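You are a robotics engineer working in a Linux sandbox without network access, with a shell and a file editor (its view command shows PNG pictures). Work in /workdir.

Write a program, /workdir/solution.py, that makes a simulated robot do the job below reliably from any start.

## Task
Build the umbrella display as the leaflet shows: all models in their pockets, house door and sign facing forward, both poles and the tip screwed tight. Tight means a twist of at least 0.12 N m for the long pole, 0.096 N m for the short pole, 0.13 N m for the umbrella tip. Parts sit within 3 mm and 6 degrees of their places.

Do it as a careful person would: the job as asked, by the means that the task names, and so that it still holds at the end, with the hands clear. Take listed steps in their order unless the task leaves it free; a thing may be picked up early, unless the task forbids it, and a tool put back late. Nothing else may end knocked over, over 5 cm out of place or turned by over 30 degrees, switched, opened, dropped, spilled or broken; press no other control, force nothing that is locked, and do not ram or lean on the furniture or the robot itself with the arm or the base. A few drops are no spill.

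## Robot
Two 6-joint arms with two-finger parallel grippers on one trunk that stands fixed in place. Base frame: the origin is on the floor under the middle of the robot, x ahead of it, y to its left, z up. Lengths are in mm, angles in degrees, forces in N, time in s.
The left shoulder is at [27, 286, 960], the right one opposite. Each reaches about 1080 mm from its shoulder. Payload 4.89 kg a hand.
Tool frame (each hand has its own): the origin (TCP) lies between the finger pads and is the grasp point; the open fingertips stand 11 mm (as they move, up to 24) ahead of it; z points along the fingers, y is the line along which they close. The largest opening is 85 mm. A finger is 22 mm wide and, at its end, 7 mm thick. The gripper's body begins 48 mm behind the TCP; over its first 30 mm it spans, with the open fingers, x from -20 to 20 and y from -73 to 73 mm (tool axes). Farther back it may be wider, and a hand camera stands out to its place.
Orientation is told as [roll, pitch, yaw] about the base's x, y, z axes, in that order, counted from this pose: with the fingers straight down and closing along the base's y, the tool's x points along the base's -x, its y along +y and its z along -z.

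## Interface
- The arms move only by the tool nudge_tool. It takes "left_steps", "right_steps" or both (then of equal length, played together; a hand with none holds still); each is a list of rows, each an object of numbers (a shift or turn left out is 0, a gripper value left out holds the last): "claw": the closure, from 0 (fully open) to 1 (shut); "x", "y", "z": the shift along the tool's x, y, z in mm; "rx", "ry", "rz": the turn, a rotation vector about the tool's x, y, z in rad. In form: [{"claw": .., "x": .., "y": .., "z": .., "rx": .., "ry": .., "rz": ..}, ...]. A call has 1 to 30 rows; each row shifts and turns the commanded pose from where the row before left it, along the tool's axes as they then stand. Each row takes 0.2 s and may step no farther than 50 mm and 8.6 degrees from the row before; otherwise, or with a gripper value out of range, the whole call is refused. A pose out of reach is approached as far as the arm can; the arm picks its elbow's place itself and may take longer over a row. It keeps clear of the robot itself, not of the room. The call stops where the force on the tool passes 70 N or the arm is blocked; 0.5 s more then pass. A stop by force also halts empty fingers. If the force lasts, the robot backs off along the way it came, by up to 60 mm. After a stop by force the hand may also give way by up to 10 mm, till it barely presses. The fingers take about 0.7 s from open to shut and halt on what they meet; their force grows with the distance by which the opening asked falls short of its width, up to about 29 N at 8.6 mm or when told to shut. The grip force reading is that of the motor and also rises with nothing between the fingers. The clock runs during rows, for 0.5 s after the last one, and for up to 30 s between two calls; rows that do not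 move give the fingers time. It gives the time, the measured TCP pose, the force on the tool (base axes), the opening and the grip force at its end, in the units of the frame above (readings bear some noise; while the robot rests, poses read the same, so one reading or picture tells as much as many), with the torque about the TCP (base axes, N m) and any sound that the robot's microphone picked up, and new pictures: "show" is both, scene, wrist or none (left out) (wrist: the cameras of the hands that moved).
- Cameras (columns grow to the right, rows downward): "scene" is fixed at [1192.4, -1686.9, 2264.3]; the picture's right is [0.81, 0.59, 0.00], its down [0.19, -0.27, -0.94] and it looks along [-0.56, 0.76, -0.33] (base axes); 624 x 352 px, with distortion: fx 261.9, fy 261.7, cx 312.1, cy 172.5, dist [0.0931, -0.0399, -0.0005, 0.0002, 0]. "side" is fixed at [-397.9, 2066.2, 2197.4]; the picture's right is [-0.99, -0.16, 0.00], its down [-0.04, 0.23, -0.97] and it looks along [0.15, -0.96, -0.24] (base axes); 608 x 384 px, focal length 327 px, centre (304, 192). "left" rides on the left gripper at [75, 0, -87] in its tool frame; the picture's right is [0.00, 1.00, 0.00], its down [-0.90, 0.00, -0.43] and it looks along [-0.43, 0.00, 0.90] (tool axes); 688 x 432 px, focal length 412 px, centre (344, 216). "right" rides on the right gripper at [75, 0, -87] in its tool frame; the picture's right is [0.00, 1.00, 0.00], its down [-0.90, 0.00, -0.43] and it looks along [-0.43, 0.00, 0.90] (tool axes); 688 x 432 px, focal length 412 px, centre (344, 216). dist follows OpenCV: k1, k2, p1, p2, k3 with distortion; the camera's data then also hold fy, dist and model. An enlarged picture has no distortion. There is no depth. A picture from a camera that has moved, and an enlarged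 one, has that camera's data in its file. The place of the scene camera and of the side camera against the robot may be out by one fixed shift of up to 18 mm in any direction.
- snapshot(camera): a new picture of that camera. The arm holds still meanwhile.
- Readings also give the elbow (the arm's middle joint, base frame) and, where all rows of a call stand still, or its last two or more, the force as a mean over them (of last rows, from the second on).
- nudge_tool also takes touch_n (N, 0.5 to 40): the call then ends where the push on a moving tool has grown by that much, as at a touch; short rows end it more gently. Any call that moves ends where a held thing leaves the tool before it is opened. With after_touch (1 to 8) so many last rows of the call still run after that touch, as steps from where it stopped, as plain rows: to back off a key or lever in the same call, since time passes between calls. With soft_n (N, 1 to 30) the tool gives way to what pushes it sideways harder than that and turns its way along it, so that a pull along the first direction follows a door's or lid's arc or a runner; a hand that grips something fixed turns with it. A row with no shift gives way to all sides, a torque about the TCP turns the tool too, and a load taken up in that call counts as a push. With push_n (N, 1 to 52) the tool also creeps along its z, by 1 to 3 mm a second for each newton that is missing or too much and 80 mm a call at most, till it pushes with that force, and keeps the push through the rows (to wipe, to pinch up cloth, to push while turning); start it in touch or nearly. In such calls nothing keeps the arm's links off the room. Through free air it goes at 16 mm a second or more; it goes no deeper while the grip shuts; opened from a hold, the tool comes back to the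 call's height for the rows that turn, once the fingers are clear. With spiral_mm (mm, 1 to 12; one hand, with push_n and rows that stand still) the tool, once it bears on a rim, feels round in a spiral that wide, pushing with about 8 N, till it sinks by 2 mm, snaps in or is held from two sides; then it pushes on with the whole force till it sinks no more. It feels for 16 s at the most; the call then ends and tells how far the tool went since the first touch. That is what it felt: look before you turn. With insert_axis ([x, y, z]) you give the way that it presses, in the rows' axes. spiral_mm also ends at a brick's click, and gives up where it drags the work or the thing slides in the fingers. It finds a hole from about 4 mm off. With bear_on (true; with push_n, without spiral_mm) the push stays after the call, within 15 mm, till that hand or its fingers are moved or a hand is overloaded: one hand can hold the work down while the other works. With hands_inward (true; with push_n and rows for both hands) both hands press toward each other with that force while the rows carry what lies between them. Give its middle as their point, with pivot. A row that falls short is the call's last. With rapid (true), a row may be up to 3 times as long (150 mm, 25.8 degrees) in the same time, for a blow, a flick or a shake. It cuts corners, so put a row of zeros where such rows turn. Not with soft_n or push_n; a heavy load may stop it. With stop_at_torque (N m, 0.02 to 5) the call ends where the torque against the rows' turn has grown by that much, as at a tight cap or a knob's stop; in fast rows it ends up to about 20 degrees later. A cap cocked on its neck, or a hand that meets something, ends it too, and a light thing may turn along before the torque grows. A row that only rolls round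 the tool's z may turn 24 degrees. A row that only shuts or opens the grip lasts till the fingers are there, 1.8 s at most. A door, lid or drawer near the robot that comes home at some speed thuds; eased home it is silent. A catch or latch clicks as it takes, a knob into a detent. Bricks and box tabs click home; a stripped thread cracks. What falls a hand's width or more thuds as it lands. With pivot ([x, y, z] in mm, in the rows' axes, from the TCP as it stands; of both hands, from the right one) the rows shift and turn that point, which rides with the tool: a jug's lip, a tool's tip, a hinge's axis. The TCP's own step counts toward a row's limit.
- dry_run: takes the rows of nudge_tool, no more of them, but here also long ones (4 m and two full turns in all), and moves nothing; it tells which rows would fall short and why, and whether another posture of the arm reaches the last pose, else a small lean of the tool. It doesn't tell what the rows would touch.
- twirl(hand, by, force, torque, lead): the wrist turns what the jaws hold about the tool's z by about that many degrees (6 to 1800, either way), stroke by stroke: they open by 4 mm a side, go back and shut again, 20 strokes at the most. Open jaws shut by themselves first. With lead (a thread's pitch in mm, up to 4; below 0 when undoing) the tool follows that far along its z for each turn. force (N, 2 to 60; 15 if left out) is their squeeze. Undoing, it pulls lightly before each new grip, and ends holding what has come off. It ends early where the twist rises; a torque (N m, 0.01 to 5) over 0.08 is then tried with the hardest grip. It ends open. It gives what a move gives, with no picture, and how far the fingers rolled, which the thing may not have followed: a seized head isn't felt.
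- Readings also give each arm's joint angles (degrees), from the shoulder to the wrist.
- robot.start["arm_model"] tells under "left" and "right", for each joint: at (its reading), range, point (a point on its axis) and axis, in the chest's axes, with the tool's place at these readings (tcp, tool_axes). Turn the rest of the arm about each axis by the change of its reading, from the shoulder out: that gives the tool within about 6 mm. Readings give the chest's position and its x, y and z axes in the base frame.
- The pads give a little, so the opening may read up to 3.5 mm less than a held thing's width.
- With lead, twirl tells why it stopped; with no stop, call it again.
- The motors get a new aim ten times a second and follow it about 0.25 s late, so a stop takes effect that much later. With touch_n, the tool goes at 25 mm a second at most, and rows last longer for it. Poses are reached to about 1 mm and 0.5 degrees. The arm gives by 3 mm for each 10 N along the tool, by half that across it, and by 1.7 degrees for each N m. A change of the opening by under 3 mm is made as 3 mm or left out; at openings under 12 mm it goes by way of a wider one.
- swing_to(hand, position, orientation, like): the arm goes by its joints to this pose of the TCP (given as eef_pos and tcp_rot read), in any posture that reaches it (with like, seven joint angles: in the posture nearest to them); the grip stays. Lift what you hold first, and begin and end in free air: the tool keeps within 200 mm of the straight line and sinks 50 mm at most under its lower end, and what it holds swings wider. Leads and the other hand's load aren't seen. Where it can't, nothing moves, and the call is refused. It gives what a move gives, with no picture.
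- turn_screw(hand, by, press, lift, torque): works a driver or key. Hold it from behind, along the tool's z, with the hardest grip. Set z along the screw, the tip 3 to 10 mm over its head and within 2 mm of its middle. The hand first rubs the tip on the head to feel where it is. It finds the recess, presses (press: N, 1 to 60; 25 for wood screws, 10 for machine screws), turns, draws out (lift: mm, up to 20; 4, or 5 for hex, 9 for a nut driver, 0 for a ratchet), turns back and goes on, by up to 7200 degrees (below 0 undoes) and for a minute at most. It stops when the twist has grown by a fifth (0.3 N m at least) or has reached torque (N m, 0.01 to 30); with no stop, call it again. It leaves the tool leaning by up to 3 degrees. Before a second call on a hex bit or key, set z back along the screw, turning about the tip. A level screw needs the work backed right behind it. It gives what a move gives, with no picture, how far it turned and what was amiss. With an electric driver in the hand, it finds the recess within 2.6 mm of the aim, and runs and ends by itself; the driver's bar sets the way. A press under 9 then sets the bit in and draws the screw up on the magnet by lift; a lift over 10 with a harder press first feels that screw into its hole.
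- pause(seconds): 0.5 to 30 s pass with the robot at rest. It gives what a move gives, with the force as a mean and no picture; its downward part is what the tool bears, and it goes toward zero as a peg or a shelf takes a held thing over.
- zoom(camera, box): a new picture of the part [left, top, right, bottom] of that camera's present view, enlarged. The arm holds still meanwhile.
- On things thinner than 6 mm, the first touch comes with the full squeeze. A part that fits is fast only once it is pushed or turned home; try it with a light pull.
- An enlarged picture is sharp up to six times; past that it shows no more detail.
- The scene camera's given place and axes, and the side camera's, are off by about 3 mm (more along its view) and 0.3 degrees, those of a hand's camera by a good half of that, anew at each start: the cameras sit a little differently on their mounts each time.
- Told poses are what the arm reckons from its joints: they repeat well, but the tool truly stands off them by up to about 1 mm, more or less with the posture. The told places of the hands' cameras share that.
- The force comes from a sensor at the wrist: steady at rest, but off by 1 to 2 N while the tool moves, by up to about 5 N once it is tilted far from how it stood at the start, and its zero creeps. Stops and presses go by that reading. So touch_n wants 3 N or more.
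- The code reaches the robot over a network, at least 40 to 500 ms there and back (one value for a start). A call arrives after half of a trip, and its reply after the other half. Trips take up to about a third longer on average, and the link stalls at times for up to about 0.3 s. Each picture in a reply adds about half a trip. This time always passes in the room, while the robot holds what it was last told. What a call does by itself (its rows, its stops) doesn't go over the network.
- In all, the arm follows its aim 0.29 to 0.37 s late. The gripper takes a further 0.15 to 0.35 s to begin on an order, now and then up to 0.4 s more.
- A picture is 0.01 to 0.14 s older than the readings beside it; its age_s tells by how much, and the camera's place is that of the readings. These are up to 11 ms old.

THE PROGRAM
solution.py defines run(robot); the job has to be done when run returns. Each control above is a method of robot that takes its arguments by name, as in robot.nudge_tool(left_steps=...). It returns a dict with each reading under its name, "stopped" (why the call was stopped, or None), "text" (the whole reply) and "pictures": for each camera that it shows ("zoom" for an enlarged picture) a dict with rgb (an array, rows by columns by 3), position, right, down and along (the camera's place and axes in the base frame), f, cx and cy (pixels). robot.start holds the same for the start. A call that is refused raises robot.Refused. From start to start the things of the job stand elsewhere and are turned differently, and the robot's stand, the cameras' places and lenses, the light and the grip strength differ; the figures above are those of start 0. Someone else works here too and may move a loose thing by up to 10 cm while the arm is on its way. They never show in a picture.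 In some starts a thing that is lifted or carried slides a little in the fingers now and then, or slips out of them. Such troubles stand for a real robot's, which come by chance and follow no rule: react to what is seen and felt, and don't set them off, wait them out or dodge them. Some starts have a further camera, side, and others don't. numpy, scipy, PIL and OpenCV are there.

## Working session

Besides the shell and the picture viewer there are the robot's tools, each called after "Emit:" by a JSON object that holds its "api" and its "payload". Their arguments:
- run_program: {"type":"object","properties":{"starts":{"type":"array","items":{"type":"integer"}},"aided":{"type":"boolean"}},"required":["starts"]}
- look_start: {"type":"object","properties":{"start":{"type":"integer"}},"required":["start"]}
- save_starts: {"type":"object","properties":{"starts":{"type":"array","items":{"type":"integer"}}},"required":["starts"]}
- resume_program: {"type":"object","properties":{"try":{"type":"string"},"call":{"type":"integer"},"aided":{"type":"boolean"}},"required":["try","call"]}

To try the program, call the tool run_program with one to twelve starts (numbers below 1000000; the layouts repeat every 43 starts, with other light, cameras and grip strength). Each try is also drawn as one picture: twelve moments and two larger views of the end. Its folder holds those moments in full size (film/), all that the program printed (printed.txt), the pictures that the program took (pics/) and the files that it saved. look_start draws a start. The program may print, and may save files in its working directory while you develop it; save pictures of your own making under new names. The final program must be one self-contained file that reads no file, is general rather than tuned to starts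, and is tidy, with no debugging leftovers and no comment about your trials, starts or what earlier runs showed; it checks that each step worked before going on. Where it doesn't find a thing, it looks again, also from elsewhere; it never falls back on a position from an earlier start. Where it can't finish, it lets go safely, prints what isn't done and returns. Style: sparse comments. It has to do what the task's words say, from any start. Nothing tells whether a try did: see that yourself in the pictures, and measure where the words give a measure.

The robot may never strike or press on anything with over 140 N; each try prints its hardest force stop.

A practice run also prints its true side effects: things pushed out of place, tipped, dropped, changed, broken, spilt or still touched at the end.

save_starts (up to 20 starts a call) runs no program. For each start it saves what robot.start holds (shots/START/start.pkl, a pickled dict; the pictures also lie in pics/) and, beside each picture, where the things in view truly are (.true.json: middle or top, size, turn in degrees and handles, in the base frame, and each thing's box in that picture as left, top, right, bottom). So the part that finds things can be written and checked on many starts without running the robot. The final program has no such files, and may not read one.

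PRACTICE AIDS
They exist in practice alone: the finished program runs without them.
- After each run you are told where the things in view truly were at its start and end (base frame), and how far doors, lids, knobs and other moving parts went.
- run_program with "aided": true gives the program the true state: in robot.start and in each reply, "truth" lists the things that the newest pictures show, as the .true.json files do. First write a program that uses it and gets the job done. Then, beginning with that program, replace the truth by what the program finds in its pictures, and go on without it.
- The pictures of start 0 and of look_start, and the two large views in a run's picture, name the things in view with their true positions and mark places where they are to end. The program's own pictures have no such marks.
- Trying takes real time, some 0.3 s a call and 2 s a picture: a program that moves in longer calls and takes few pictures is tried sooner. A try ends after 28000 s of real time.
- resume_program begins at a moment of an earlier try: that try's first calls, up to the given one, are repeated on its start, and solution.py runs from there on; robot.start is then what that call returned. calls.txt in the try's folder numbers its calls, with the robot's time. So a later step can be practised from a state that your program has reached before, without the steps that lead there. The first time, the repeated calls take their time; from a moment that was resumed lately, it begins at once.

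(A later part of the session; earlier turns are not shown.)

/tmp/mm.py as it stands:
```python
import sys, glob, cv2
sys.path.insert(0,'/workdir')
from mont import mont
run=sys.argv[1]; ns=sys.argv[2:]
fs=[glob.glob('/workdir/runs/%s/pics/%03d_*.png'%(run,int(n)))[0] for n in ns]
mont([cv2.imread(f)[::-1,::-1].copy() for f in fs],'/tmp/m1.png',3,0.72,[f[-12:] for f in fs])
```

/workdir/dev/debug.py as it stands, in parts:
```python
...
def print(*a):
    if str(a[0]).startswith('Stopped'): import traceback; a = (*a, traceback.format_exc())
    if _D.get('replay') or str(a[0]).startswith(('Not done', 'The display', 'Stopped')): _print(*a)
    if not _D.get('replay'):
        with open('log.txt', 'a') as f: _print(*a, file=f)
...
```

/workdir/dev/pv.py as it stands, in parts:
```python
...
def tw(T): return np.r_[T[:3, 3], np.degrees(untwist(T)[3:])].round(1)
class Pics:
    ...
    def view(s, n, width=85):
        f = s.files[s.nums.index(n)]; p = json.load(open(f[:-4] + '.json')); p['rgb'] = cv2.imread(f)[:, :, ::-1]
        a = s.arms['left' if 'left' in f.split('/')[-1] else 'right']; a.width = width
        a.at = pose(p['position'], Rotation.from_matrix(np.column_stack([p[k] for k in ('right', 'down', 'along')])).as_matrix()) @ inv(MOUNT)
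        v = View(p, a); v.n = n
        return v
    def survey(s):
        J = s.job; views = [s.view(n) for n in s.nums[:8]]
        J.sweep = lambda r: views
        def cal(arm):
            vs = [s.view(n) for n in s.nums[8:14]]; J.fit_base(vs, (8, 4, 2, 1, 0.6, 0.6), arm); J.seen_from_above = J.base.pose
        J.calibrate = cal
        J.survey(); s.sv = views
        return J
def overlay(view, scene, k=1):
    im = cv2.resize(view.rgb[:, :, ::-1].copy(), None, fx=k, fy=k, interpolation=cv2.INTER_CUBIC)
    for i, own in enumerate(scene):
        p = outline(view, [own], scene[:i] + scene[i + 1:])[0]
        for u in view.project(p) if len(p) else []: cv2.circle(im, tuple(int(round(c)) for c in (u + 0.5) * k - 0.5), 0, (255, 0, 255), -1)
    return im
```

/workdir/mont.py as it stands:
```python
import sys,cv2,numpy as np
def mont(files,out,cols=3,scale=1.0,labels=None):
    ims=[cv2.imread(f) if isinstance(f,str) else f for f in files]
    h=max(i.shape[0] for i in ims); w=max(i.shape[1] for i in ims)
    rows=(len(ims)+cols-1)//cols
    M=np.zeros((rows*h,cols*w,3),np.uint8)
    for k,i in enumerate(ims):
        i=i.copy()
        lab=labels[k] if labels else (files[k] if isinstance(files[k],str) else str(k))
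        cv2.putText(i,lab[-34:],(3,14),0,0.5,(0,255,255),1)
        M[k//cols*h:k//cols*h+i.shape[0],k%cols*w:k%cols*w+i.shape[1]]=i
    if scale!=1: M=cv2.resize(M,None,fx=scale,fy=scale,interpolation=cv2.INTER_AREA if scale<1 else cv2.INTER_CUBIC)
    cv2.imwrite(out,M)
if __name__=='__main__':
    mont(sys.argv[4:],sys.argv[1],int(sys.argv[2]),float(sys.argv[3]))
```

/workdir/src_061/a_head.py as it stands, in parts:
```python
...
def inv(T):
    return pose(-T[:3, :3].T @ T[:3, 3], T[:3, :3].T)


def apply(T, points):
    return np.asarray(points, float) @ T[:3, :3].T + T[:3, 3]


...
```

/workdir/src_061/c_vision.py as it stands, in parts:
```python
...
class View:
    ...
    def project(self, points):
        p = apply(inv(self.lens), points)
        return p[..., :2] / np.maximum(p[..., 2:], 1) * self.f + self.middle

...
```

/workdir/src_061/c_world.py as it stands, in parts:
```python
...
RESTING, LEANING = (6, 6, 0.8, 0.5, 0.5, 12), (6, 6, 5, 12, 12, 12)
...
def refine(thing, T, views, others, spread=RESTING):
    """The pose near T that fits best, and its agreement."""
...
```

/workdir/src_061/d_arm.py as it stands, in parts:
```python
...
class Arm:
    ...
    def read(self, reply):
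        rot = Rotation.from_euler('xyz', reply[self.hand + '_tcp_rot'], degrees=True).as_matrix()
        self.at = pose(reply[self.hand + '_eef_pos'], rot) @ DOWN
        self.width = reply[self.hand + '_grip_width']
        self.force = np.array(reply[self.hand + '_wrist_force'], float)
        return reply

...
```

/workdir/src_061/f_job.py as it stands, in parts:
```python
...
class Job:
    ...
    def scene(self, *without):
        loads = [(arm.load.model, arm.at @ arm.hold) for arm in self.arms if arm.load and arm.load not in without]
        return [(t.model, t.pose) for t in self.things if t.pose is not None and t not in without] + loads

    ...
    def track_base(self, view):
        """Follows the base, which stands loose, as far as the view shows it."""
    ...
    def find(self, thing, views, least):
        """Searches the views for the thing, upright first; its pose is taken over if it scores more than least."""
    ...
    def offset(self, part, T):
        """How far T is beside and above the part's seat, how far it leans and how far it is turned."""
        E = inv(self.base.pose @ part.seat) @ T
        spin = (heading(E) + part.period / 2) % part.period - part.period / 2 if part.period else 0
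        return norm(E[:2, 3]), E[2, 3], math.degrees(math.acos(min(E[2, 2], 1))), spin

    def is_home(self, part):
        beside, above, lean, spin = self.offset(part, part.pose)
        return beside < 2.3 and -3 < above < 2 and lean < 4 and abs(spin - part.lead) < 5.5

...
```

View /tmp/m1.png

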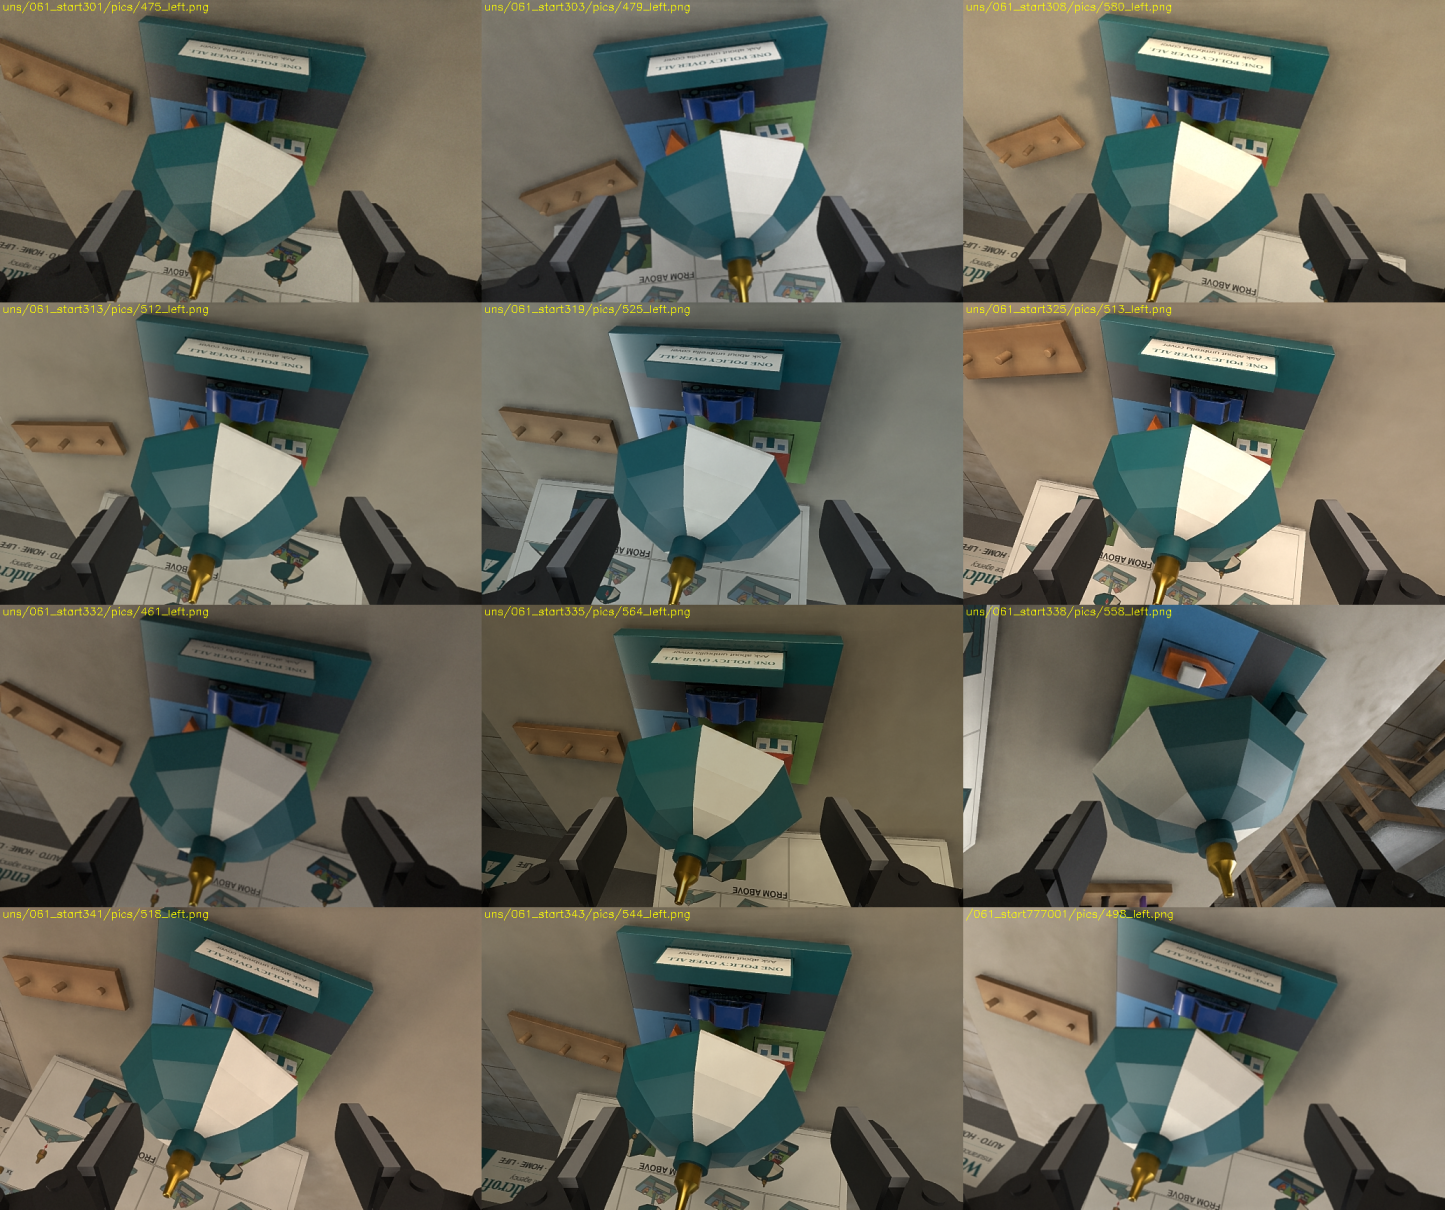

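```bash
cd /workdir && python /tmp/mm.py 061_start319 197 199 203 206 216 219 222 224 227 230 235 238 241 254 256 && cp /tmp/m1.png /tmp/m2.png && ls runs/061_start335/pics/*.png | tail -4 && ls runs/061_start319/pics/*.png | tail -4
```

```text
runs/061_start335/pics/559_left.png
runs/061_start335/pics/562_left.png
runs/061_start335/pics/564_left.png
runs/061_start335/pics/566_left.png
runs/061_start319/pics/519_left.png
runs/061_start319/pics/521_left.png
runs/061_start319/pics/523_left.png
runs/061_start319/pics/525_left.png
```

View /tmp/m2.png

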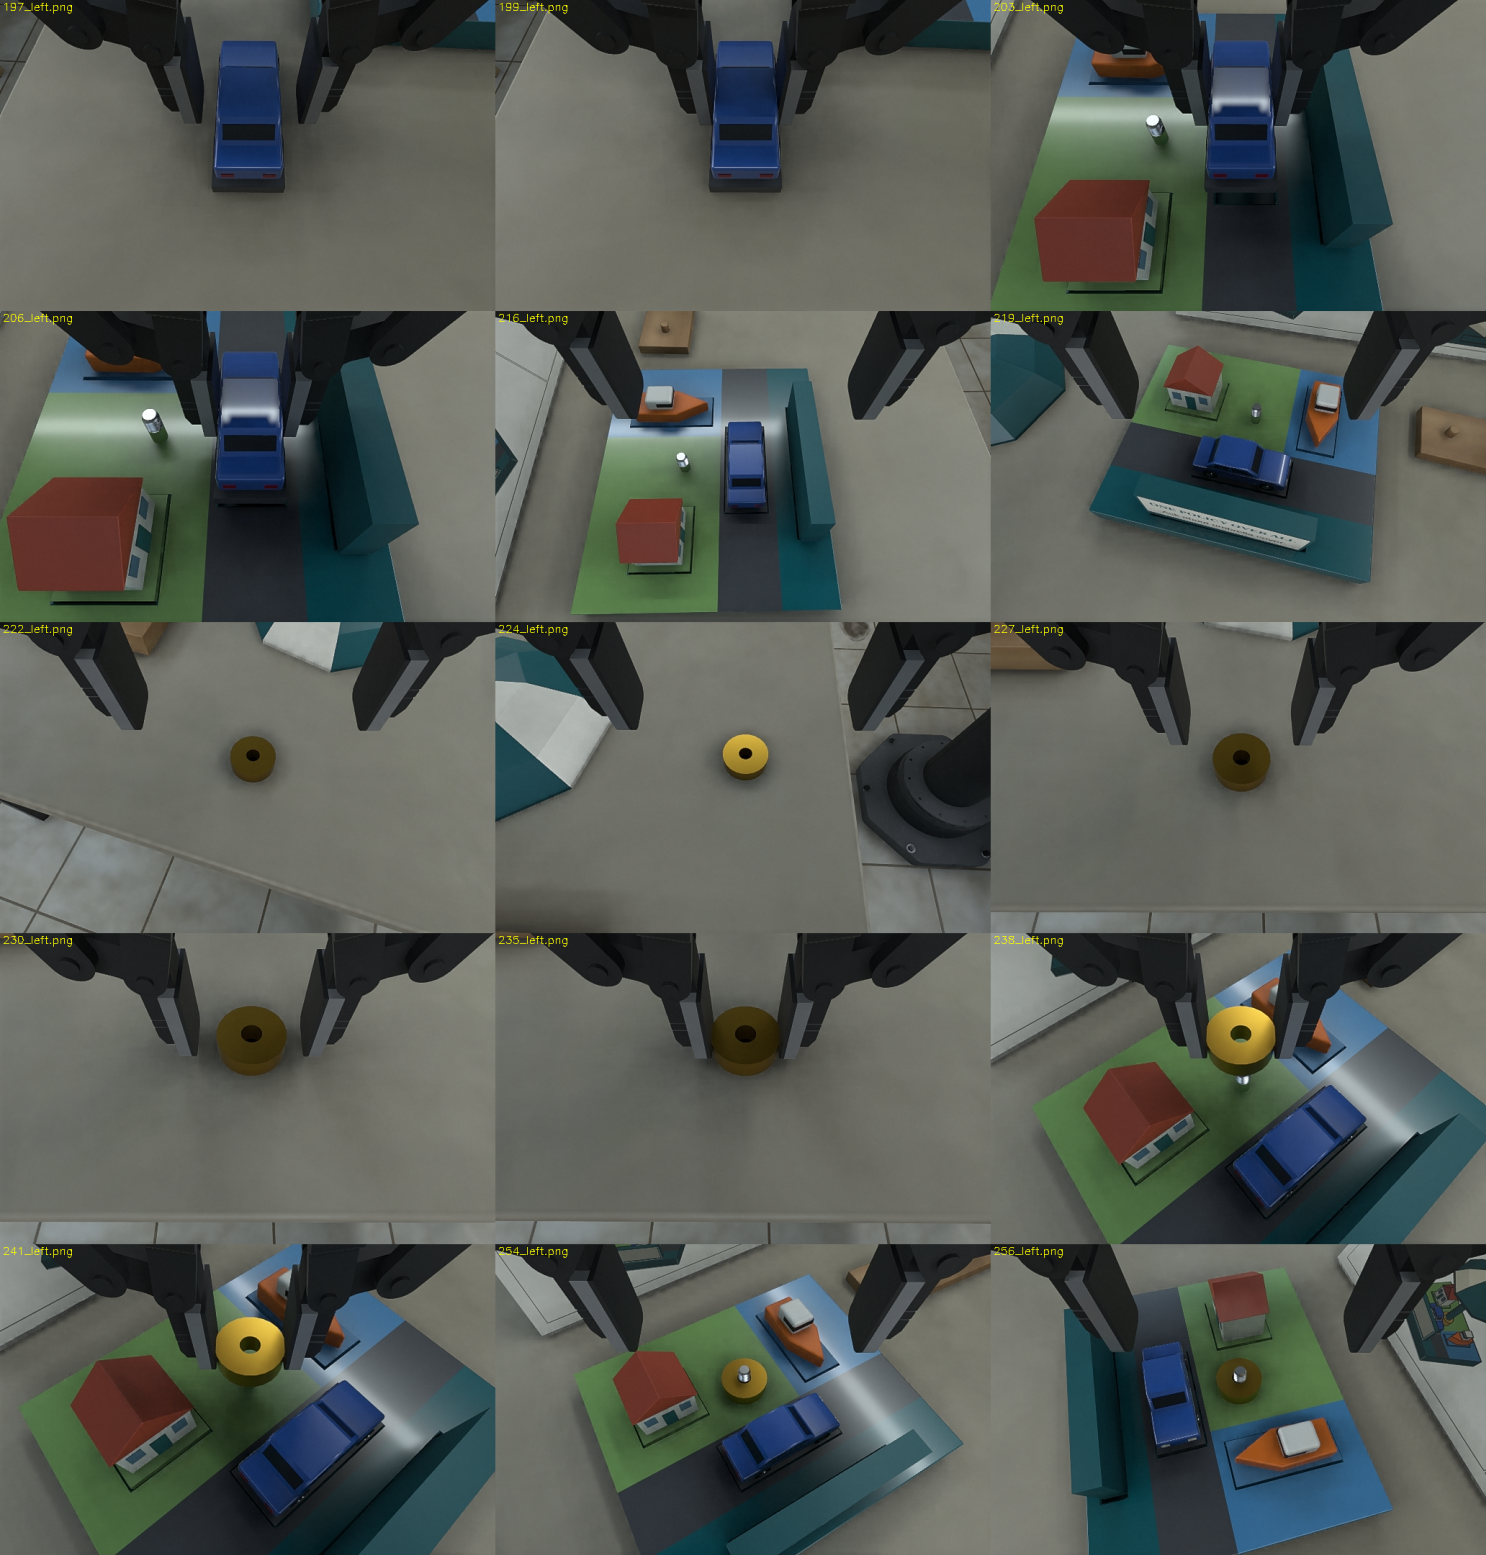

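```bash
cd /workdir && python /tmp/mm.py 061_start319 116 119 121 126 130 136 141 144 160 162 166 170 173 175 177 && cp /tmp/m1.png /tmp/m2.png; grep -n "sign" src/b_things.py; cat dev/t_289.py
```

```text
87:    sign = [box('teal', 55.3, 7.1, (1.1, 40)), box('white', 53.5, (-7.2, -6), (7.4, 38.4))]
101:        Thing('sign', 'teal', sign, shift(0, -69.7, POCKET_FLOOR), entry=5, two_faced=True,
exec(open('/workdir/dev/pv.py').read())
P = Pics('059_start289'); J = P.job
print(P.nums[:18])
fb = J.fit_base
def logged(views, *a, **k):
    b = J.base.pose; r = fb(views, *a, **k)
    print('fit', [v.n for v in views], b[:2, 3], round(heading(b), 1), '->', J.base.pose[:2, 3], round(heading(J.base.pose), 1), np.array([x or 0 for x in r]), 'lens', tw(J.left.lens_fix))
    return r
J.fit_base = logged
P.survey()
house = J.models[0]
ims = []
for n in (40, 43, 47, 50):
    v = P.view(n, 85 if n < 45 else 55); J.track_base(v); ims.append(overlay(v, [(J.base.model, J.base.pose)])[::-1, ::-1].copy())
J.find(house, [P.view(40), P.view(43)], 0.3)
v = P.view(57, 34); hold = inv(v.tool) @ house.pose; house.pose = None
J.left.load, J.left.hold = house, hold
for n in (61, 64):
    v = P.view(n, 34); J.track_base(v); ims.append(overlay(v, [(J.base.model, J.base.pose), (house.model, v.tool @ hold)])[::-1, ::-1].copy())
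    print('house at', (v.tool @ hold)[:3, 3], 'seat', (J.base.pose @ house.seat)[:3, 3])
mont(ims, '/tmp/m1.png', 3, 0.8)
print('---- from a drifted estimate')
good = J.base.pose
for start in ((724.6, 153.3), (725.5, 153), (727, 155), (720, 161), (714, 155)):
    J.level_base(shift(*start) @ turn('z', -89.8))
    for n in (61, 64): J.track_base(P.view(n, 34))
    J.level_base(shift(*start) @ turn('z', -89.8))
    print('   wide'); J.fit_base([P.view(61, 34)], (10, 7, 4, 2, 1, 0.6))
J.level_base(good); J.left.load = None
for n in (40, 43, 47, 50, 57):
    v = P.view(n, 85 if n < 45 else 55 if n < 55 else 34); print(n, agreement([v], J.base.model, good, []))
```

View /tmp/m2.png

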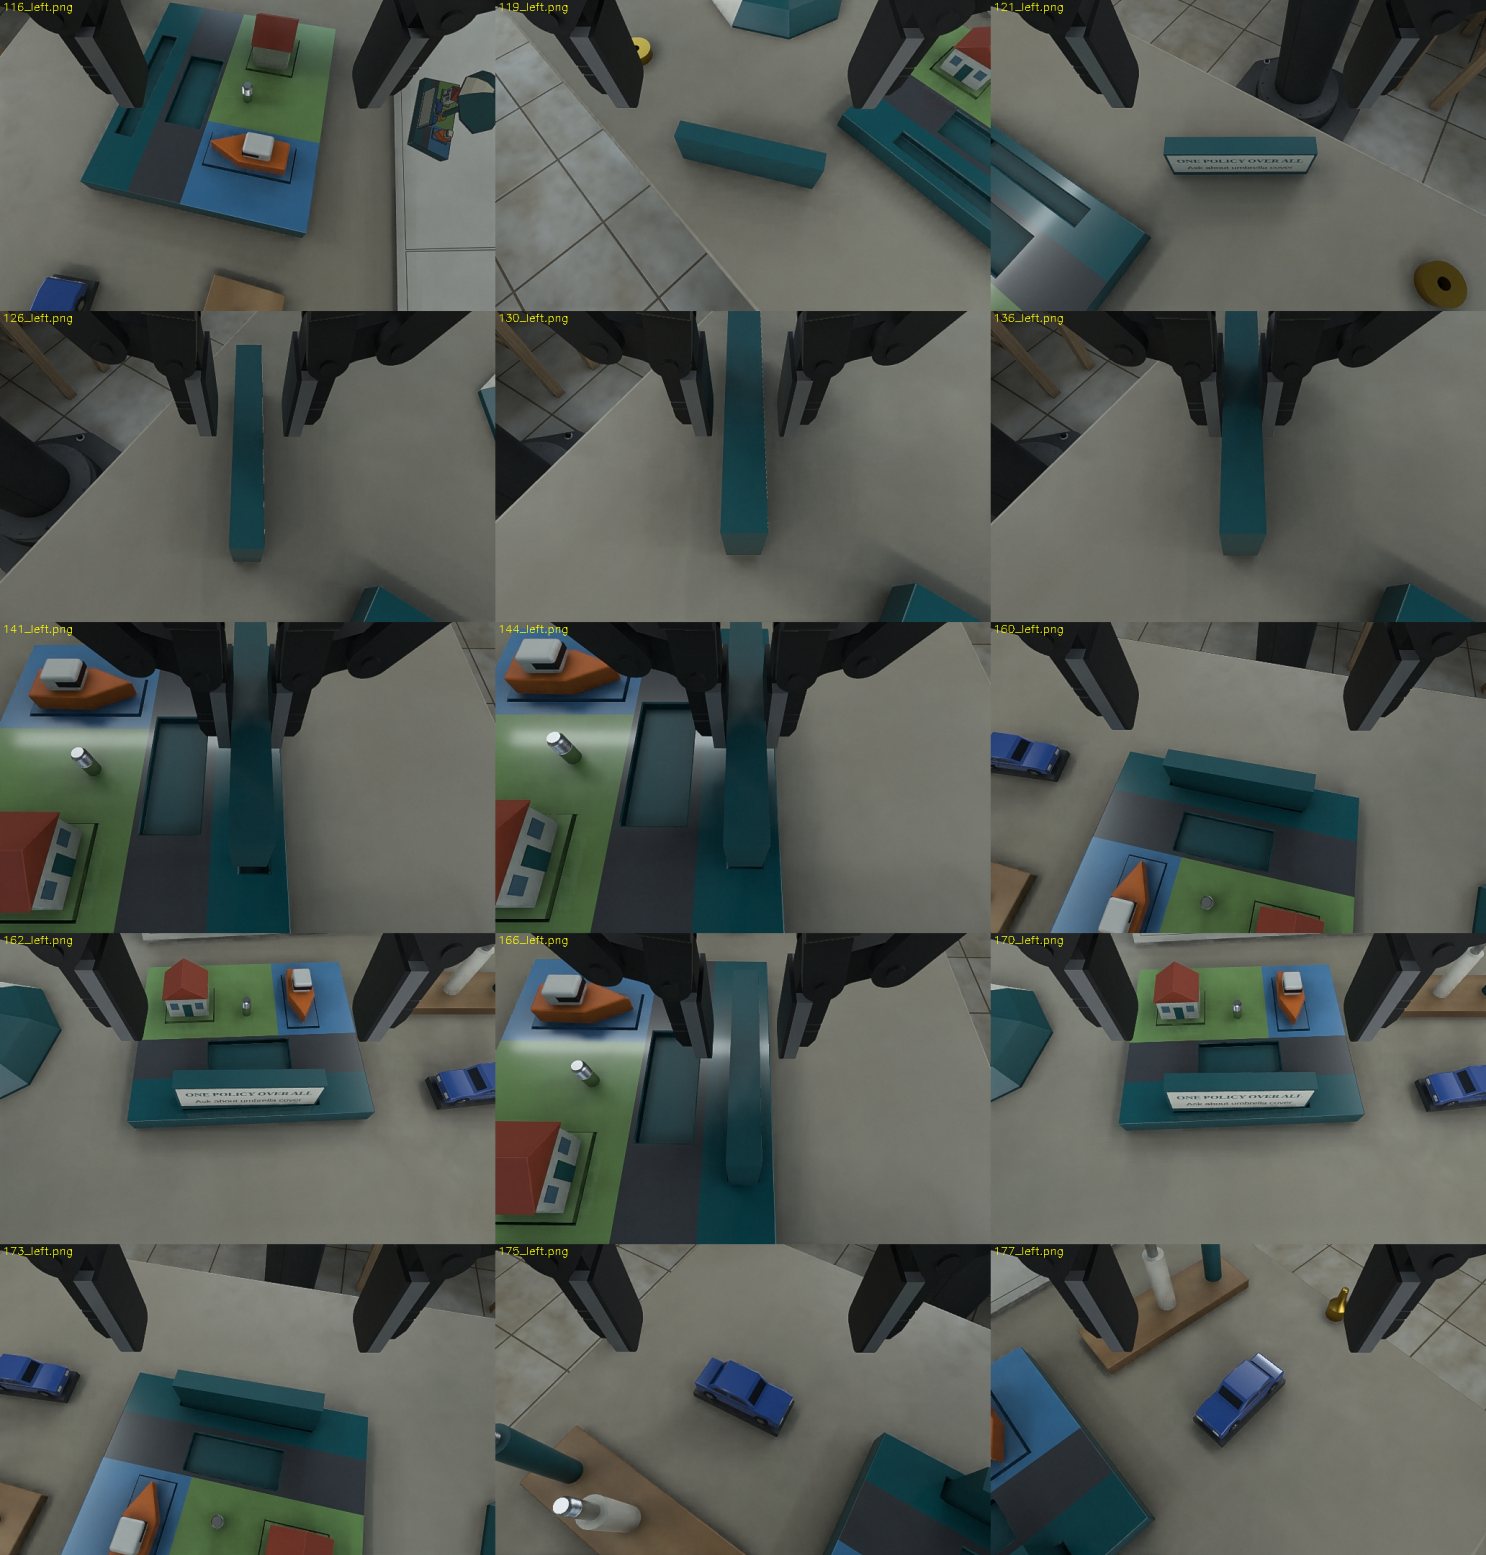

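```bash
cd /workdir && sed -n 1,135p src/b_things.py && cat src/c_world.py
```

```text
# ---------------------------------------------------------------- the kit

Grip = namedtuple('Grip', 'axis point width depths cost', defaults=[0])  # axis None: round about z
X, Y, Z = range(3)
BASE_TOP, POCKET_FLOOR, STUD_Y, PEG_STEP, PITCH, THREAD_RUN = 20, 15, 20, 52, 1.25, 5


class Thing:
    """key: the paint by which it is sought. seat: its place on the base. period: the turn about z after which it
    looks the same (0: round). entry: how far it sinks into its pocket or over its stud. falls: other ways it can lie.
    torque: the twist to ask for on its thread. lead: degrees by which a later step drags it round.
    two_faced: only its paint tells front from back. pegged: it comes standing on the pole board."""

    def __init__(self, name, key, solids, seat=None, period=360, entry=0, grips=(), falls=(), torque=0, lead=0,
                 two_faced=False, pegged=False):
        self.name, self.key, self.model = name, PAINT_NAMES.index(key), Model(*solids)
        self.seat, self.period, self.entry, self.grips = seat, period, entry, grips
        self.torque, self.lead, self.two_faced, self.pegged = torque, lead, two_faced, pegged
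        self.paints = sorted({s.paint for s in solids})
        self.stacked = seat is not None and seat[2, 3] >= BASE_TOP
        self.wide = self.model.radius > 80
        self.rests = [np.eye(4)] + [self.on_table(R) for R in falls]
        # A squat thing that is let go in one of these tilted poses drops upright.
        squat = abs(solids[0].corners[:, :2]).max(0).min() > 0.8 * self.model.centre[2]
        self.rocks = [self.on_table(turn(axis, a)) for axis in 'xy' for a in (28, -28) if squat and falls]
        # Propped up by its neighbours, it may lie at any tilt.
        self.props = [shift(z=lift) @ self.on_table(turn('y', tilt) @ turn('z', spin))
                      for lift, tilt in product((0,) if period else (0, 25), range(0, 181, 20))
                      for spin in np.linspace(0, period, 1 + int(period / 22 * math.sin(math.radians(tilt))), False)]
        self.anchor = max((s for s in solids if s.paint == self.key), key=lambda s: s.radius).centre
        self.skin = np.vstack([s.skin(8) for s in solids])
        self.pose, self.fixed, self.tight = None, False, False

    def on_table(self, R):
        return shift(z=-apply(R, self.model.corners)[:, 2].min()) @ R

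    def flipped(self, T):
        """T with the thing's ends changed round."""
        return T @ pose(self.anchor) @ turn('x', 180) @ pose(-self.anchor)

    def headings(self, T, step):
        period = self.period if abs(T[2, 2]) > 0.99 else 360
        return range(0, period or 1, step)


def pocket(x, y):
    return box('teal', x, y, (19.9, 20.03))


def bore(radius, foot, top, sides=16):
    return lathe('black', [(radius, foot), (radius, top)], sides)


def either_way(axis, degrees):
    return [turn(axis, degrees), turn(axis, -degrees)]


def pole_grips(height, depth, length):
    return [Grip(None, (0, 0, height), 16, (depth, 5, 2, 0)),
            Grip(None, (0, 0, 0.6 * height), 16, (5, 2, 0), 4), Grip(None, (0, 0, 9), 16, (5, 2, 0), 6),
            Grip(Z, (0, 0, length / 2), length, (4, 2), 9)]


def make_base():
    return Thing('base', 'green', [
        box('teal', 100, 85, (0, 19.95)), box('green', (-100, 28.3), (-6.9, 85), (19.9, 20)),
        box('sky', (28.3, 100), (-6.9, 85), (19.9, 20)), box('grey', 100, (-47.6, -6.9), (19.9, 20)),
        pocket((-77, -31.1), (11, 52.7)), pocket((37.3, 67.2), (-0.1, 67.6)), pocket(36.9, (-42.1, -9.6)),
        pocket(55.6, (-77.1, -62)), stud(BASE_TOP, 39.2, (0, STUD_Y))])


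def make_board():
    pegs = [lathe('wood', [(3.6, 10), (3.6, 19)], 12, (x, 0)) for x in (-PEG_STEP, 0, PEG_STEP)]
    return Thing('pole board', 'wood', [box('wood', 75, 24.8, (0, 10)), *pegs], period=180)


def make_models():
    house = [box('green', 22.1, 20.1, (1.2, 8)), box('white', 18, 15, (8, 32.1)),
             mirrored('red', Y, [(-19.9, 17, 32.1), (19.9, 17, 32.1), (0, 17, 46.9)]),
             box('teal', 4.1, (-15.3, -14), (8, 23.9)),
             *[box('sky', x, (-15.3, -14), (17.5, 26)) for x in ((7.5, 14.6), (-14.6, -7.5))]]
    hull = [(x, y, z) for x, y in ((0, -30.4), (11.8, -5.6), (10.6, 27.9)) for z in (8, 19.3)]
    boat = [box('sky', 14, 33.1, (1.1, 8)), mirrored('orange', X, hull),
            box('white', 7.6, (-3.7, 15.9), (19.3, 30)), box('black', 7.9, (-4, 8), (23.6, 27.6))]
    sign = [box('teal', 55.3, 7.1, (1.1, 40)), box('white', 53.5, (-7.2, -6), (7.4, 38.4))]
    body = [(x, 12.7, z) for x, z in ((-34, 11.3), (33.8, 11.3), (-34, 21.3), (33.8, 18.9), (15.7, 22))]
    car = [box('grey', 36.2, 15.1, (1.2, 8)), mirrored('blue', Y, body),
           mirrored('blue', Y, [(-24.3, 12.1, 20), (15.5, 12.1, 20), (-17.2, 11.6, 30.9), (6.1, 11.6, 30.9)]),
           mirrored('black', Y, [(12.8, 10, 23.3), (7.6, 10, 29.3), (5, 10, 26)]),
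           mirrored('black', Y, [(-22.3, 10, 23.3), (-18.4, 10, 29.3), (-16, 10, 26)])]
    return [
        Thing('house', 'red', house, shift(-54, 31.9, POCKET_FLOOR), entry=5, two_faced=True,
              grips=[Grip(Y, (0, 0, 36), 34, (12, 7)), Grip(X, (0, 0, 32), 40, (12, 7), 2)],
              falls=either_way('y', 95) + either_way('x', 97) + either_way('y', 143)),
        Thing('boat', 'orange', boat, shift(52.3, 33.8, POCKET_FLOOR), entry=5,
              grips=[Grip(X, (0, 6, 26), 16, (4, 1)), Grip(X, (0, 2, 16), 23.5, (5, 2), 1),
                     Grip(Y, (0, 0, 6), 66, (3, 0), 6)],
              falls=either_way('y', 104) + [turn('x', 180)]),
        Thing('sign', 'teal', sign, shift(0, -69.7, POCKET_FLOOR), entry=5, two_faced=True,
              grips=[Grip(Y, (0, 0, 28), 14, (12, 7)), Grip(Y, (25, 0, 25), 14, (10,), 3),
                     Grip(Y, (-25, 0, 25), 14, (10,), 3), Grip(Z, (0, 0, 20), 40, (4, 0), 6)],
              falls=either_way('x', 90) + either_way('y', 90) + [turn('x', 180)]),
        Thing('car', 'blue', car, shift(0, -25.9, POCKET_FLOOR), entry=5,
              grips=[Grip(Y, (-1, 0, 18), 26, (7, 3)), Grip(X, (0, 0, 6), 72, (3, 0), 6)],
              falls=either_way('x', 99) + [turn('x', 180)])]


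def make_umbrella():
    ring = [lathe('brass', [(15.1, 0), (15.1, 10)], 32), bore(4.5, 9, 10.03), bore(4.5, -0.03, 1)]
    long_pole = [lathe('teal', [(8, 0), (8, 70)]), stud(70, 79), bore(4, -0.03, 1, 12)]
    short_pole = [lathe('white', [(8.1, 0), (8.1, 50)]), stud(50, 77), bore(4, -0.03, 1, 12)]
    dome = [(82.9, 1), (65.2, 21.2), (40.4, 36.6), (13.3, 42.2)]
    panels = [lathe('white', [(r, z + 0.2) for r, z in dome], 8, span=(a, a + 45)) for a in (45, 225)]
    canopy = [lathe('teal', dome, 8), *panels, lathe('teal', [(13, 39), (13, 57)]), bore(4.4, 50, 57.03)]
    tip = [lathe('brass', [(8.8, 0), (8.8, 12.1), (3.9, 18.1)]), lathe('brass', [(3.9, 18.1), (2.9, 30)], 16),
           bore(4, -0.03, 1, 12)]
    rolled = [turn('y', 90)]
    return [
        Thing('foot ring', 'brass', ring, shift(0, STUD_Y, BASE_TOP), period=0, entry=19, falls=rolled,
              grips=[Grip(None, (0, 0, 5), 30, (2.5, 0))]),
        Thing('long pole', 'teal', long_pole, shift(0, STUD_Y, 30), period=0, entry=4, falls=rolled, torque=0.28,
              grips=pole_grips(58, 12, 79), pegged=True),
        Thing('short pole', 'white', short_pole, shift(0, STUD_Y, 100), period=0, entry=4, falls=rolled, torque=0.28,
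              grips=pole_grips(41, 10, 77), pegged=True),
        Thing('canopy', 'teal', canopy, shift(0, STUD_Y, 111.2), period=180, entry=27, lead=4,
              grips=[Grip(None, (0, 0, 51), 26, (5.5, 2))]),
        Thing('tip', 'brass', tip, shift(0, STUD_Y, 168), period=0, entry=4, falls=rolled, torque=0.185,
              grips=[Grip(None, (0, 0, 7), 17.6, (4.5, 2, 0, -2.5)), Grip(None, (0, 0, 29), 8, (4,), 9),
                     Grip(Z, (0, 0, 15), 30, (4, 2), 9)])]


def make_surroundings():
    """The room that the leaning leaflet takes, from its front edge back, and the next station, from the base."""


# ---------------------------------------------------------------- finding things

GOOD = 0.45  # agreement at which a thing counts as seen
RESTING, LEANING = (6, 6, 0.8, 0.5, 0.5, 12), (6, 6, 5, 12, 12, 12)


def patches(thing, view, others):
    """Masks of what nothing known accounts for: the thing's main paint, and any of its paints over other things."""
    grid = np.dstack(np.meshgrid(np.arange(1.5, view.size[0], 4), np.arange(1.5, view.size[1], 4)))
    _, paint, owner = (a.reshape(grid.shape[:2]) for a in view.cast(grid.reshape(-1, 2), others))
    cell = view.index(grid)
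    unsure = (paint == WHITE) | (owner == len(others))
    its_own = view.paints[thing.paints].max(0)[cell] > 0.5
    covered = its_own & (paint >= 0) & ~unsure & (view.paints[(paint, *cell)] < 0.3)
    covered = cv2.morphologyEx(covered.astype(np.uint8), cv2.MORPH_OPEN, np.ones((3, 3)))
    taken = cv2.dilate((unsure | (paint == thing.key)).astype(np.uint8), np.ones((2, 2)))
    covered, taken = (cv2.resize(m, view.size, interpolation=cv2.INTER_NEAREST) > 0 for m in (covered, taken))
    keyed = (view.paints[thing.key] > 0.5) & ~taken
    if thing.key == WHITE:
        grey = np.clip(view.colour[..., 2] * 110, 0, 255).astype(np.uint8)
        keyed &= grey > 1.12 * cv2.medianBlur(grey, 71)
    return keyed, keyed | covered


def blobs(thing, view, masks):
    """Middles of the patches in the masks that are about as large as the thing."""
    found = {}
    for mask in masks:
        mask = cv2.morphologyEx(mask.astype(np.uint8), cv2.MORPH_OPEN, np.ones((3, 3)))
        _, _, stats, middles = cv2.connectedComponentsWithStats(mask)
        for area, middle in zip(stats[1:, 4], middles[1:]):
            spot = view.on_level(middle, TABLE + 15)
            share = area / (thing.model.radius * view.scale(spot)) ** 2
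            if 0.07 < share < 12 and 150 < spot[0] < 1100 and abs(spot[1]) < 800:
                found[tuple(middle)] = min(share, 1)
    return [np.array(middle) for middle in sorted(found, key=found.get, reverse=True)[:8 * len(masks)]]


def support(points, scene):
    """The level of the table, the pole board or the base at these points."""
    level = np.full(np.shape(points)[:-1], TABLE)
    for model, T in scene:
        slab = model.solids[0].corners
        if len(slab) == 8 and slab[:, 2].max() <= BASE_TOP and slab[:, 0].max() > 70:
            over = np.all(abs(apply(inv(T), points)[..., :2]) < slab[:, :2].max(0) - 3, axis=-1)
            level[over] = TABLE + round(slab[:, 2].max())
    return level[()]


def lies_on(upper, lower):
    """Whether a good share of one thing is over the other."""
    eye = np.r_[lower.pose[:2, 3], 1e5]
    rays = apply(upper.pose, upper.skin) - eye
    depth = cast(eye, rays / norm(rays)[:, None], [(lower.model, lower.pose)])[0]
    return (np.isfinite(depth) & (depth > norm(rays) - 3)).mean() > 0.25


def guesses(thing, view, middle, others, rests, cells=30, slack=5):
    """Scored poses of the thing round a patch, by sliding its silhouettes over the picture."""
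    levels = {TABLE} | {support(view.on_level(middle, TABLE + z), others) for z in (15, 30, 45)}
    step = 2.4 * norm(thing.model.corners - thing.anchor).max() * view.scale(view.on_level(middle, TABLE + 25)) / cells
    n = cells + 2 * slack
    grid = middle + (np.dstack(np.meshgrid(np.arange(n), np.arange(n))) - (n - 1) / 2) * step
    known = view.inside(grid) & (view.cast(grid.reshape(-1, 2), [])[2] < 0).reshape(n, n)
    paints, cell = thing.paints, view.index(grid)
    fresh = 0.4 + 0.6 * view.unexplained(grid.reshape(-1, 2), others).reshape(n, n)
    layers = np.where(known, [view.paints[p][cell] * fresh for p in paints] + [view.contrast[cell]], 0.25)
    windows = sliding_window_view(layers.astype(np.float32), (cells, cells), (1, 2)).transpose(1, 2, 0, 3, 4)
    windows = windows.reshape((2 * slack + 1) ** 2, -1)
    rays = view.rays(grid[slack:-slack, slack:-slack].reshape(-1, 2))
    scored = []
    for level, rest in product(levels, rests):
        for yaw in thing.headings(rest, 15):
            T = turn('z', yaw) @ rest
            anchor = apply(T, thing.anchor)
            T = pose(view.on_level(middle, level + anchor[2]) - anchor) @ T
            paint = cast(view.lens[:3, 3], rays, [(thing.model, T)])[1].reshape(cells, cells)
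            own = np.array([paint == p for p in paints], np.float32)
            roots = np.sqrt(own.sum((1, 2)))
            body = (paint >= 0).astype(np.uint8)
            rim = cv2.dilate(body, np.ones((3, 3))) - body
            weights = own / (np.maximum(roots, 1) * max(roots.sum(), 1))[:, None, None]
            weights[paints.index(thing.key)] -= 0.6 * rim / max(rim.sum(), 1) * (thing.key != WHITE)
            edge = body - cv2.erode(body, np.ones((3, 3))) + rim
            score = windows @ np.r_[weights.ravel(), 0.5 * edge.ravel() / max(edge.sum(), 1)].astype(np.float32)
            offset = np.array(divmod(score.argmax(), 2 * slack + 1))[::-1] - slack
            T = pose(view.on_level(middle + offset * step, level + anchor[2]) - apply(T, thing.anchor)) @ T
            scored.append((score.max() - 0.15 * (support(apply(T, thing.model.centre), others) != level), T))
    return scored


def facing(thing, T, views, others):
    """Square millimetres of picture that speak for T rather than T turned half round, less those against."""
    vote = 0
    for view in views:
        pixels, step = window(view, thing.model, T, 90)
        pixels = pixels[view.inside(pixels)]
        _, a, first = view.cast(pixels, [(thing.model, T)] + others)
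        _, b, second = view.cast(pixels, [(thing.model, T @ turn('z', 180))] + others)
        differ = (first == 0) & (second == 0) & (a != b)
        cells = view.index(pixels[differ])
        like = view.paints[(a[differ], *cells)].astype(float) - view.paints[(b[differ], *cells)]
        vote += like.sum() * (step / view.scale(T[:3, 3])) ** 2
    return vote


def levelled(thing, T):
    """T with a slight lean from a resting pose taken out."""
    up = T[:3, :3] @ max((R[2, :3] for R in thing.rests), key=lambda v: v @ T[2, :3])
    if not thing.period and abs(T[2, 2]) < 0.5:
        up = UP - T[:3, 2] * T[2, 2]
    if up[2] < math.cos(math.radians(3)):
        return T
    centre = pose(apply(T, thing.model.centre))
    return centre @ twist(np.r_[0, 0, 0, np.cross(up, UP)]) @ inv(centre) @ T


def refine(thing, T, views, others, spread=RESTING):
    """The pose near T that fits best, and its agreement."""
    centre = apply(T, thing.model.centre)
    views = [v for v in views if v.inside(v.project(centre), -thing.model.radius * v.scale(centre) / 2)]
    if not views:
        return 0, T
    start = levelled(thing, T)
    reaches = (14, 8, 4, 2, 1, 0.6) if thing.model.radius > 100 else (6, 3, 1.5, 0.8, 0.6)
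    T = align(views, [(thing.model, start)], others, pose(centre), spread, reaches) @ start
    if not thing.period:
        T = T @ turn('z', -heading(inv(start) @ T))
    if thing.two_faced and facing(thing, T, views, others) < -5:
        T = T @ turn('z', 180)
    score, shown = agreement(views, thing.model, T, others)
    corners = apply(T, thing.model.corners)
    if (support(corners, others) - corners[:, 2]).max() > 7.5:
        return 0, T
    on_top = 1.2 + (corners[:, 2].min() - TABLE) / 10
    return score * np.minimum([shown / 0.5, on_top, 0.3 + 3.5 * novelty(views, thing.model, T, others)], 1).prod(), T


def search(thing, views, others, hints=(), rests=(np.eye(4),), spread=RESTING):
    """The best agreement and pose of the thing anywhere in the views, lying in one of these ways."""
    fallen = len(rests) > 1
    scored = [guess for view in views for middle in blobs(thing, view, patches(thing, view, others)[:1 + fallen])
              for guess in guesses(thing, view, middle, others, rests)]
    tries = []
    for _, T in sorted(scored, key=lambda g: -g[0]):
        if len(tries) < (10 if fallen else 6) and all(gap(T, U) > 12 or angle(T, U) > 25 for U in tries):
            tries.append(T)
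    return best_of(*(refine(thing, T, views, others, spread) for T in [*hints, *tries]))


def best_of(*finds):
    return max(finds, key=lambda find: find[0], default=(0, None))


def table_points(views, points, scene):
    """For each view: where it shows these points of the table top, and whether nothing known hides them."""
    for view in views:
        pixels = view.project(points)
        free = view.inside(pixels, 2)
        free[free] = view.cast(pixels[free], scene)[2] < 0
        yield view, pixels, free


def find_leaflet(views, base, scene):
    """The leaflet's front edge is the long straight line on the table behind the base."""
    xs, ys = np.arange(-400, 401, 8), np.arange(70, 330)
    points = apply(base, np.dstack([*np.meshgrid(xs, ys), np.zeros((len(ys), len(xs)))]))
    total, count = np.zeros((2, len(ys) - 2, len(xs)), np.float32)
    for view, pixels, free in table_points(views, points, scene):
        grey = np.log(cv2.remap(view.colour.mean(2), pixels.astype(np.float32), None, cv2.INTER_LINEAR) + 0.05)
        free = cv2.erode(free.astype(np.uint8), np.ones((9, 3)))[1:-1]
        total += np.clip(grey[2:] - grey[:-2], -0.1, 0.1) * free
        count += free
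    slope, lines = total / (count + 0.5), []
    for yaw in np.arange(-20, 20.1, 0.5):
        shear = np.array([[1, 0, 0], [8 * math.tan(math.radians(yaw)), 1, -400 * math.tan(math.radians(yaw))]])
        sheared = cv2.warpAffine(slope, shear, slope.shape[::-1], flags=cv2.INTER_LINEAR | cv2.WARP_INVERSE_MAP)
        strength = abs(cv2.blur(sheared, (53, 1)))[55:200, 30:-30]
        lines.append((strength.max(), yaw, strength))
    top, yaw, strength = max(lines, key=lambda line: line[0])
    row = np.flatnonzero(strength.max(1) > 0.6 * top)[0]
    x = xs[30 + strength.max(0).argmax()]
    return base @ shift(x, ys[56 + row] + x * math.tan(math.radians(yaw))) @ turn('z', yaw)


# ---------------------------------------------------------------- free room

MAP_ORIGIN, MAP_SIZE = np.array([100, -850]), np.array([1200, 1800])
MARGINS = (1, 2, 4, 7, 12, 25, 60)
CLUTTER_HEIGHT = 75


def map_cells(points):
    return tuple(np.clip(points[:, :2] - MAP_ORIGIN + 0.5, 0, MAP_SIZE - 1).astype(int).T)


def find_clutter(views, scene):
    """Cells of the map where every view shows something coloured that is not part of the kit."""
    grid = np.dstack(np.meshgrid(*[np.arange(2.5, n, 5) for n in MAP_SIZE], indexing='ij')) + MAP_ORIGIN
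    votes = np.zeros((2, *grid.shape[:2]))
    coloured = [PAINT_NAMES.index(p) for p in ('wood', 'red', 'orange', 'blue', 'black')]
    for view, pixels, free in table_points(views, np.dstack([grid, np.full(grid.shape[:2], TABLE)]), scene):
        free = cv2.erode(free.astype(np.uint8), np.ones((3, 3)))
        votes += [free * (view.paints[coloured].max(0)[view.index(pixels)] > 0.4), free]
    mask = cv2.morphologyEx((votes[0] > 0.6 * votes[1]).astype(np.uint8), cv2.MORPH_OPEN, np.ones((4, 4)))
    return cv2.resize(mask, MAP_SIZE[::-1], interpolation=cv2.INTER_NEAREST) > 0


class Room:
    """Heights of everything on the table, widened by each of the margins."""

    def __init__(self, scene, clutter):
        height = np.where(clutter, TABLE + CLUTTER_HEIGHT, TABLE).astype(np.float32)
        for model, T in scene:
            corners = apply(T, model.corners)[:, :2] - MAP_ORIGIN
            low, high = (np.clip(c, 0, MAP_SIZE - 1).astype(int) for c in (corners.min(0), corners.max(0) + 2))
            cells = np.mgrid[low[0]:high[0], low[1]:high[1]].reshape(2, -1)
            eye = np.r_[T[:2, 3], 1e5]
            rays = np.column_stack([cells.T + MAP_ORIGIN, np.full(cells.shape[1], T[2, 3])]) - eye
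            rays /= norm(rays)[:, None]
            top = eye[2] + rays[:, 2] * cast(eye, rays, [(model, T)])[0]
            height[tuple(cells)] = np.maximum(height[tuple(cells)], top)
        self.heights = {}
        for before, margin in zip((0, *MARGINS), MARGINS):
            shape = cv2.MORPH_ELLIPSE if margin < 20 else cv2.MORPH_RECT
            height = cv2.dilate(height, cv2.getStructuringElement(shape, (2 * (margin - before) + 1,) * 2))
            self.heights[margin] = height

    def above(self, points, margin, headroom):
        return bool((points[:, 2] > self.heights[margin][map_cells(points)] + headroom).all())

    def clearance(self, points, headroom=1.4):
        """The widest margin, up to 12, that the points keep on a vertical way in and out; 0 if none."""
        return max(takewhile(lambda margin: self.above(points, margin, headroom), MARGINS[:5]), default=0)
```

```bash
cd /workdir && cat > dev/t_319.py <<'EOF'
exec(open('/workdir/dev/pv.py').read())
P = Pics('061_start319'); J = P.job
P.survey()
print([m.name for m in J.models])
house, boat, sign, car = J.models
for m in (house, boat): m.pose = J.base.pose @ m.seat; m.fixed = True
ims = []
for pair in ((160, 162), (170, 173), (216, 219)):
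    vs = [P.view(n) for n in pair]
    sign.pose = J.base.pose @ sign.seat
    J.current = sign
    if pair[0] > 200: car.pose = J.base.pose @ car.seat; car.fixed = True
    for v in vs: J.track_base(v)
    s = J.find(sign, vs, 0.3)
    print(pair, s, np.array(J.offset(sign, sign.pose)), tw(inv(J.base.pose @ sign.seat) @ sign.pose), J.is_home(sign))
    sc, T = refine(sign, sign.pose, vs, J.scene(sign), LEANING)
    print('   leaning', sc, np.array(J.offset(sign, T)), tw(inv(J.base.pose @ sign.seat) @ T))
    for v in vs:
        im = overlay(v, [(sign.model, sign.pose), (J.base.model, J.base.pose)], 2)
        c = (v.project(apply(sign.pose, sign.model.centre)[None])[0] * 2).astype(int)
        im = np.pad(im, ((300, 300), (300, 300), (0, 0)))[c[1]+100:c[1]+500, c[0]:c[0]+600]
        ims.append(im[::-1, ::-1].copy())
mont(ims, '/tmp/m1.png', 2, 1.0)
EOF
python dev/t_319.py
```

```text
['house', 'boat', 'sign', 'car']
(160, 162) 0.9240239426533997 [2.15 2.35 2.72 0.17] [-2.1 -0.3  2.4  0.2  2.7  0.2] False
   leaning 0.8792463111848947 [2.43 2.49 3.34 0.02] [-2.4 -0.2  2.5  0.2  3.3  0. ]
(170, 173) 0.9223860040290262 [2.22 1.88 2.51 0.1 ] [-2.2  0.2  1.9  0.3  2.5  0.1] True
   leaning 0.8909487727335194 [ 2.57  2.06  3.27 -0.12] [-2.6  0.2  2.1  0.3  3.3 -0.1]
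(216, 219) 0.9484788444688084 [ 2.79  1.92  3.33 -0.04] [-2.8  0.1  1.9 -0.   3.3 -0. ] False
   leaning 0.9476159087445389 [ 2.78  1.92  3.33 -0.04] [-2.8  0.1  1.9 -0.1  3.3 -0. ]
```

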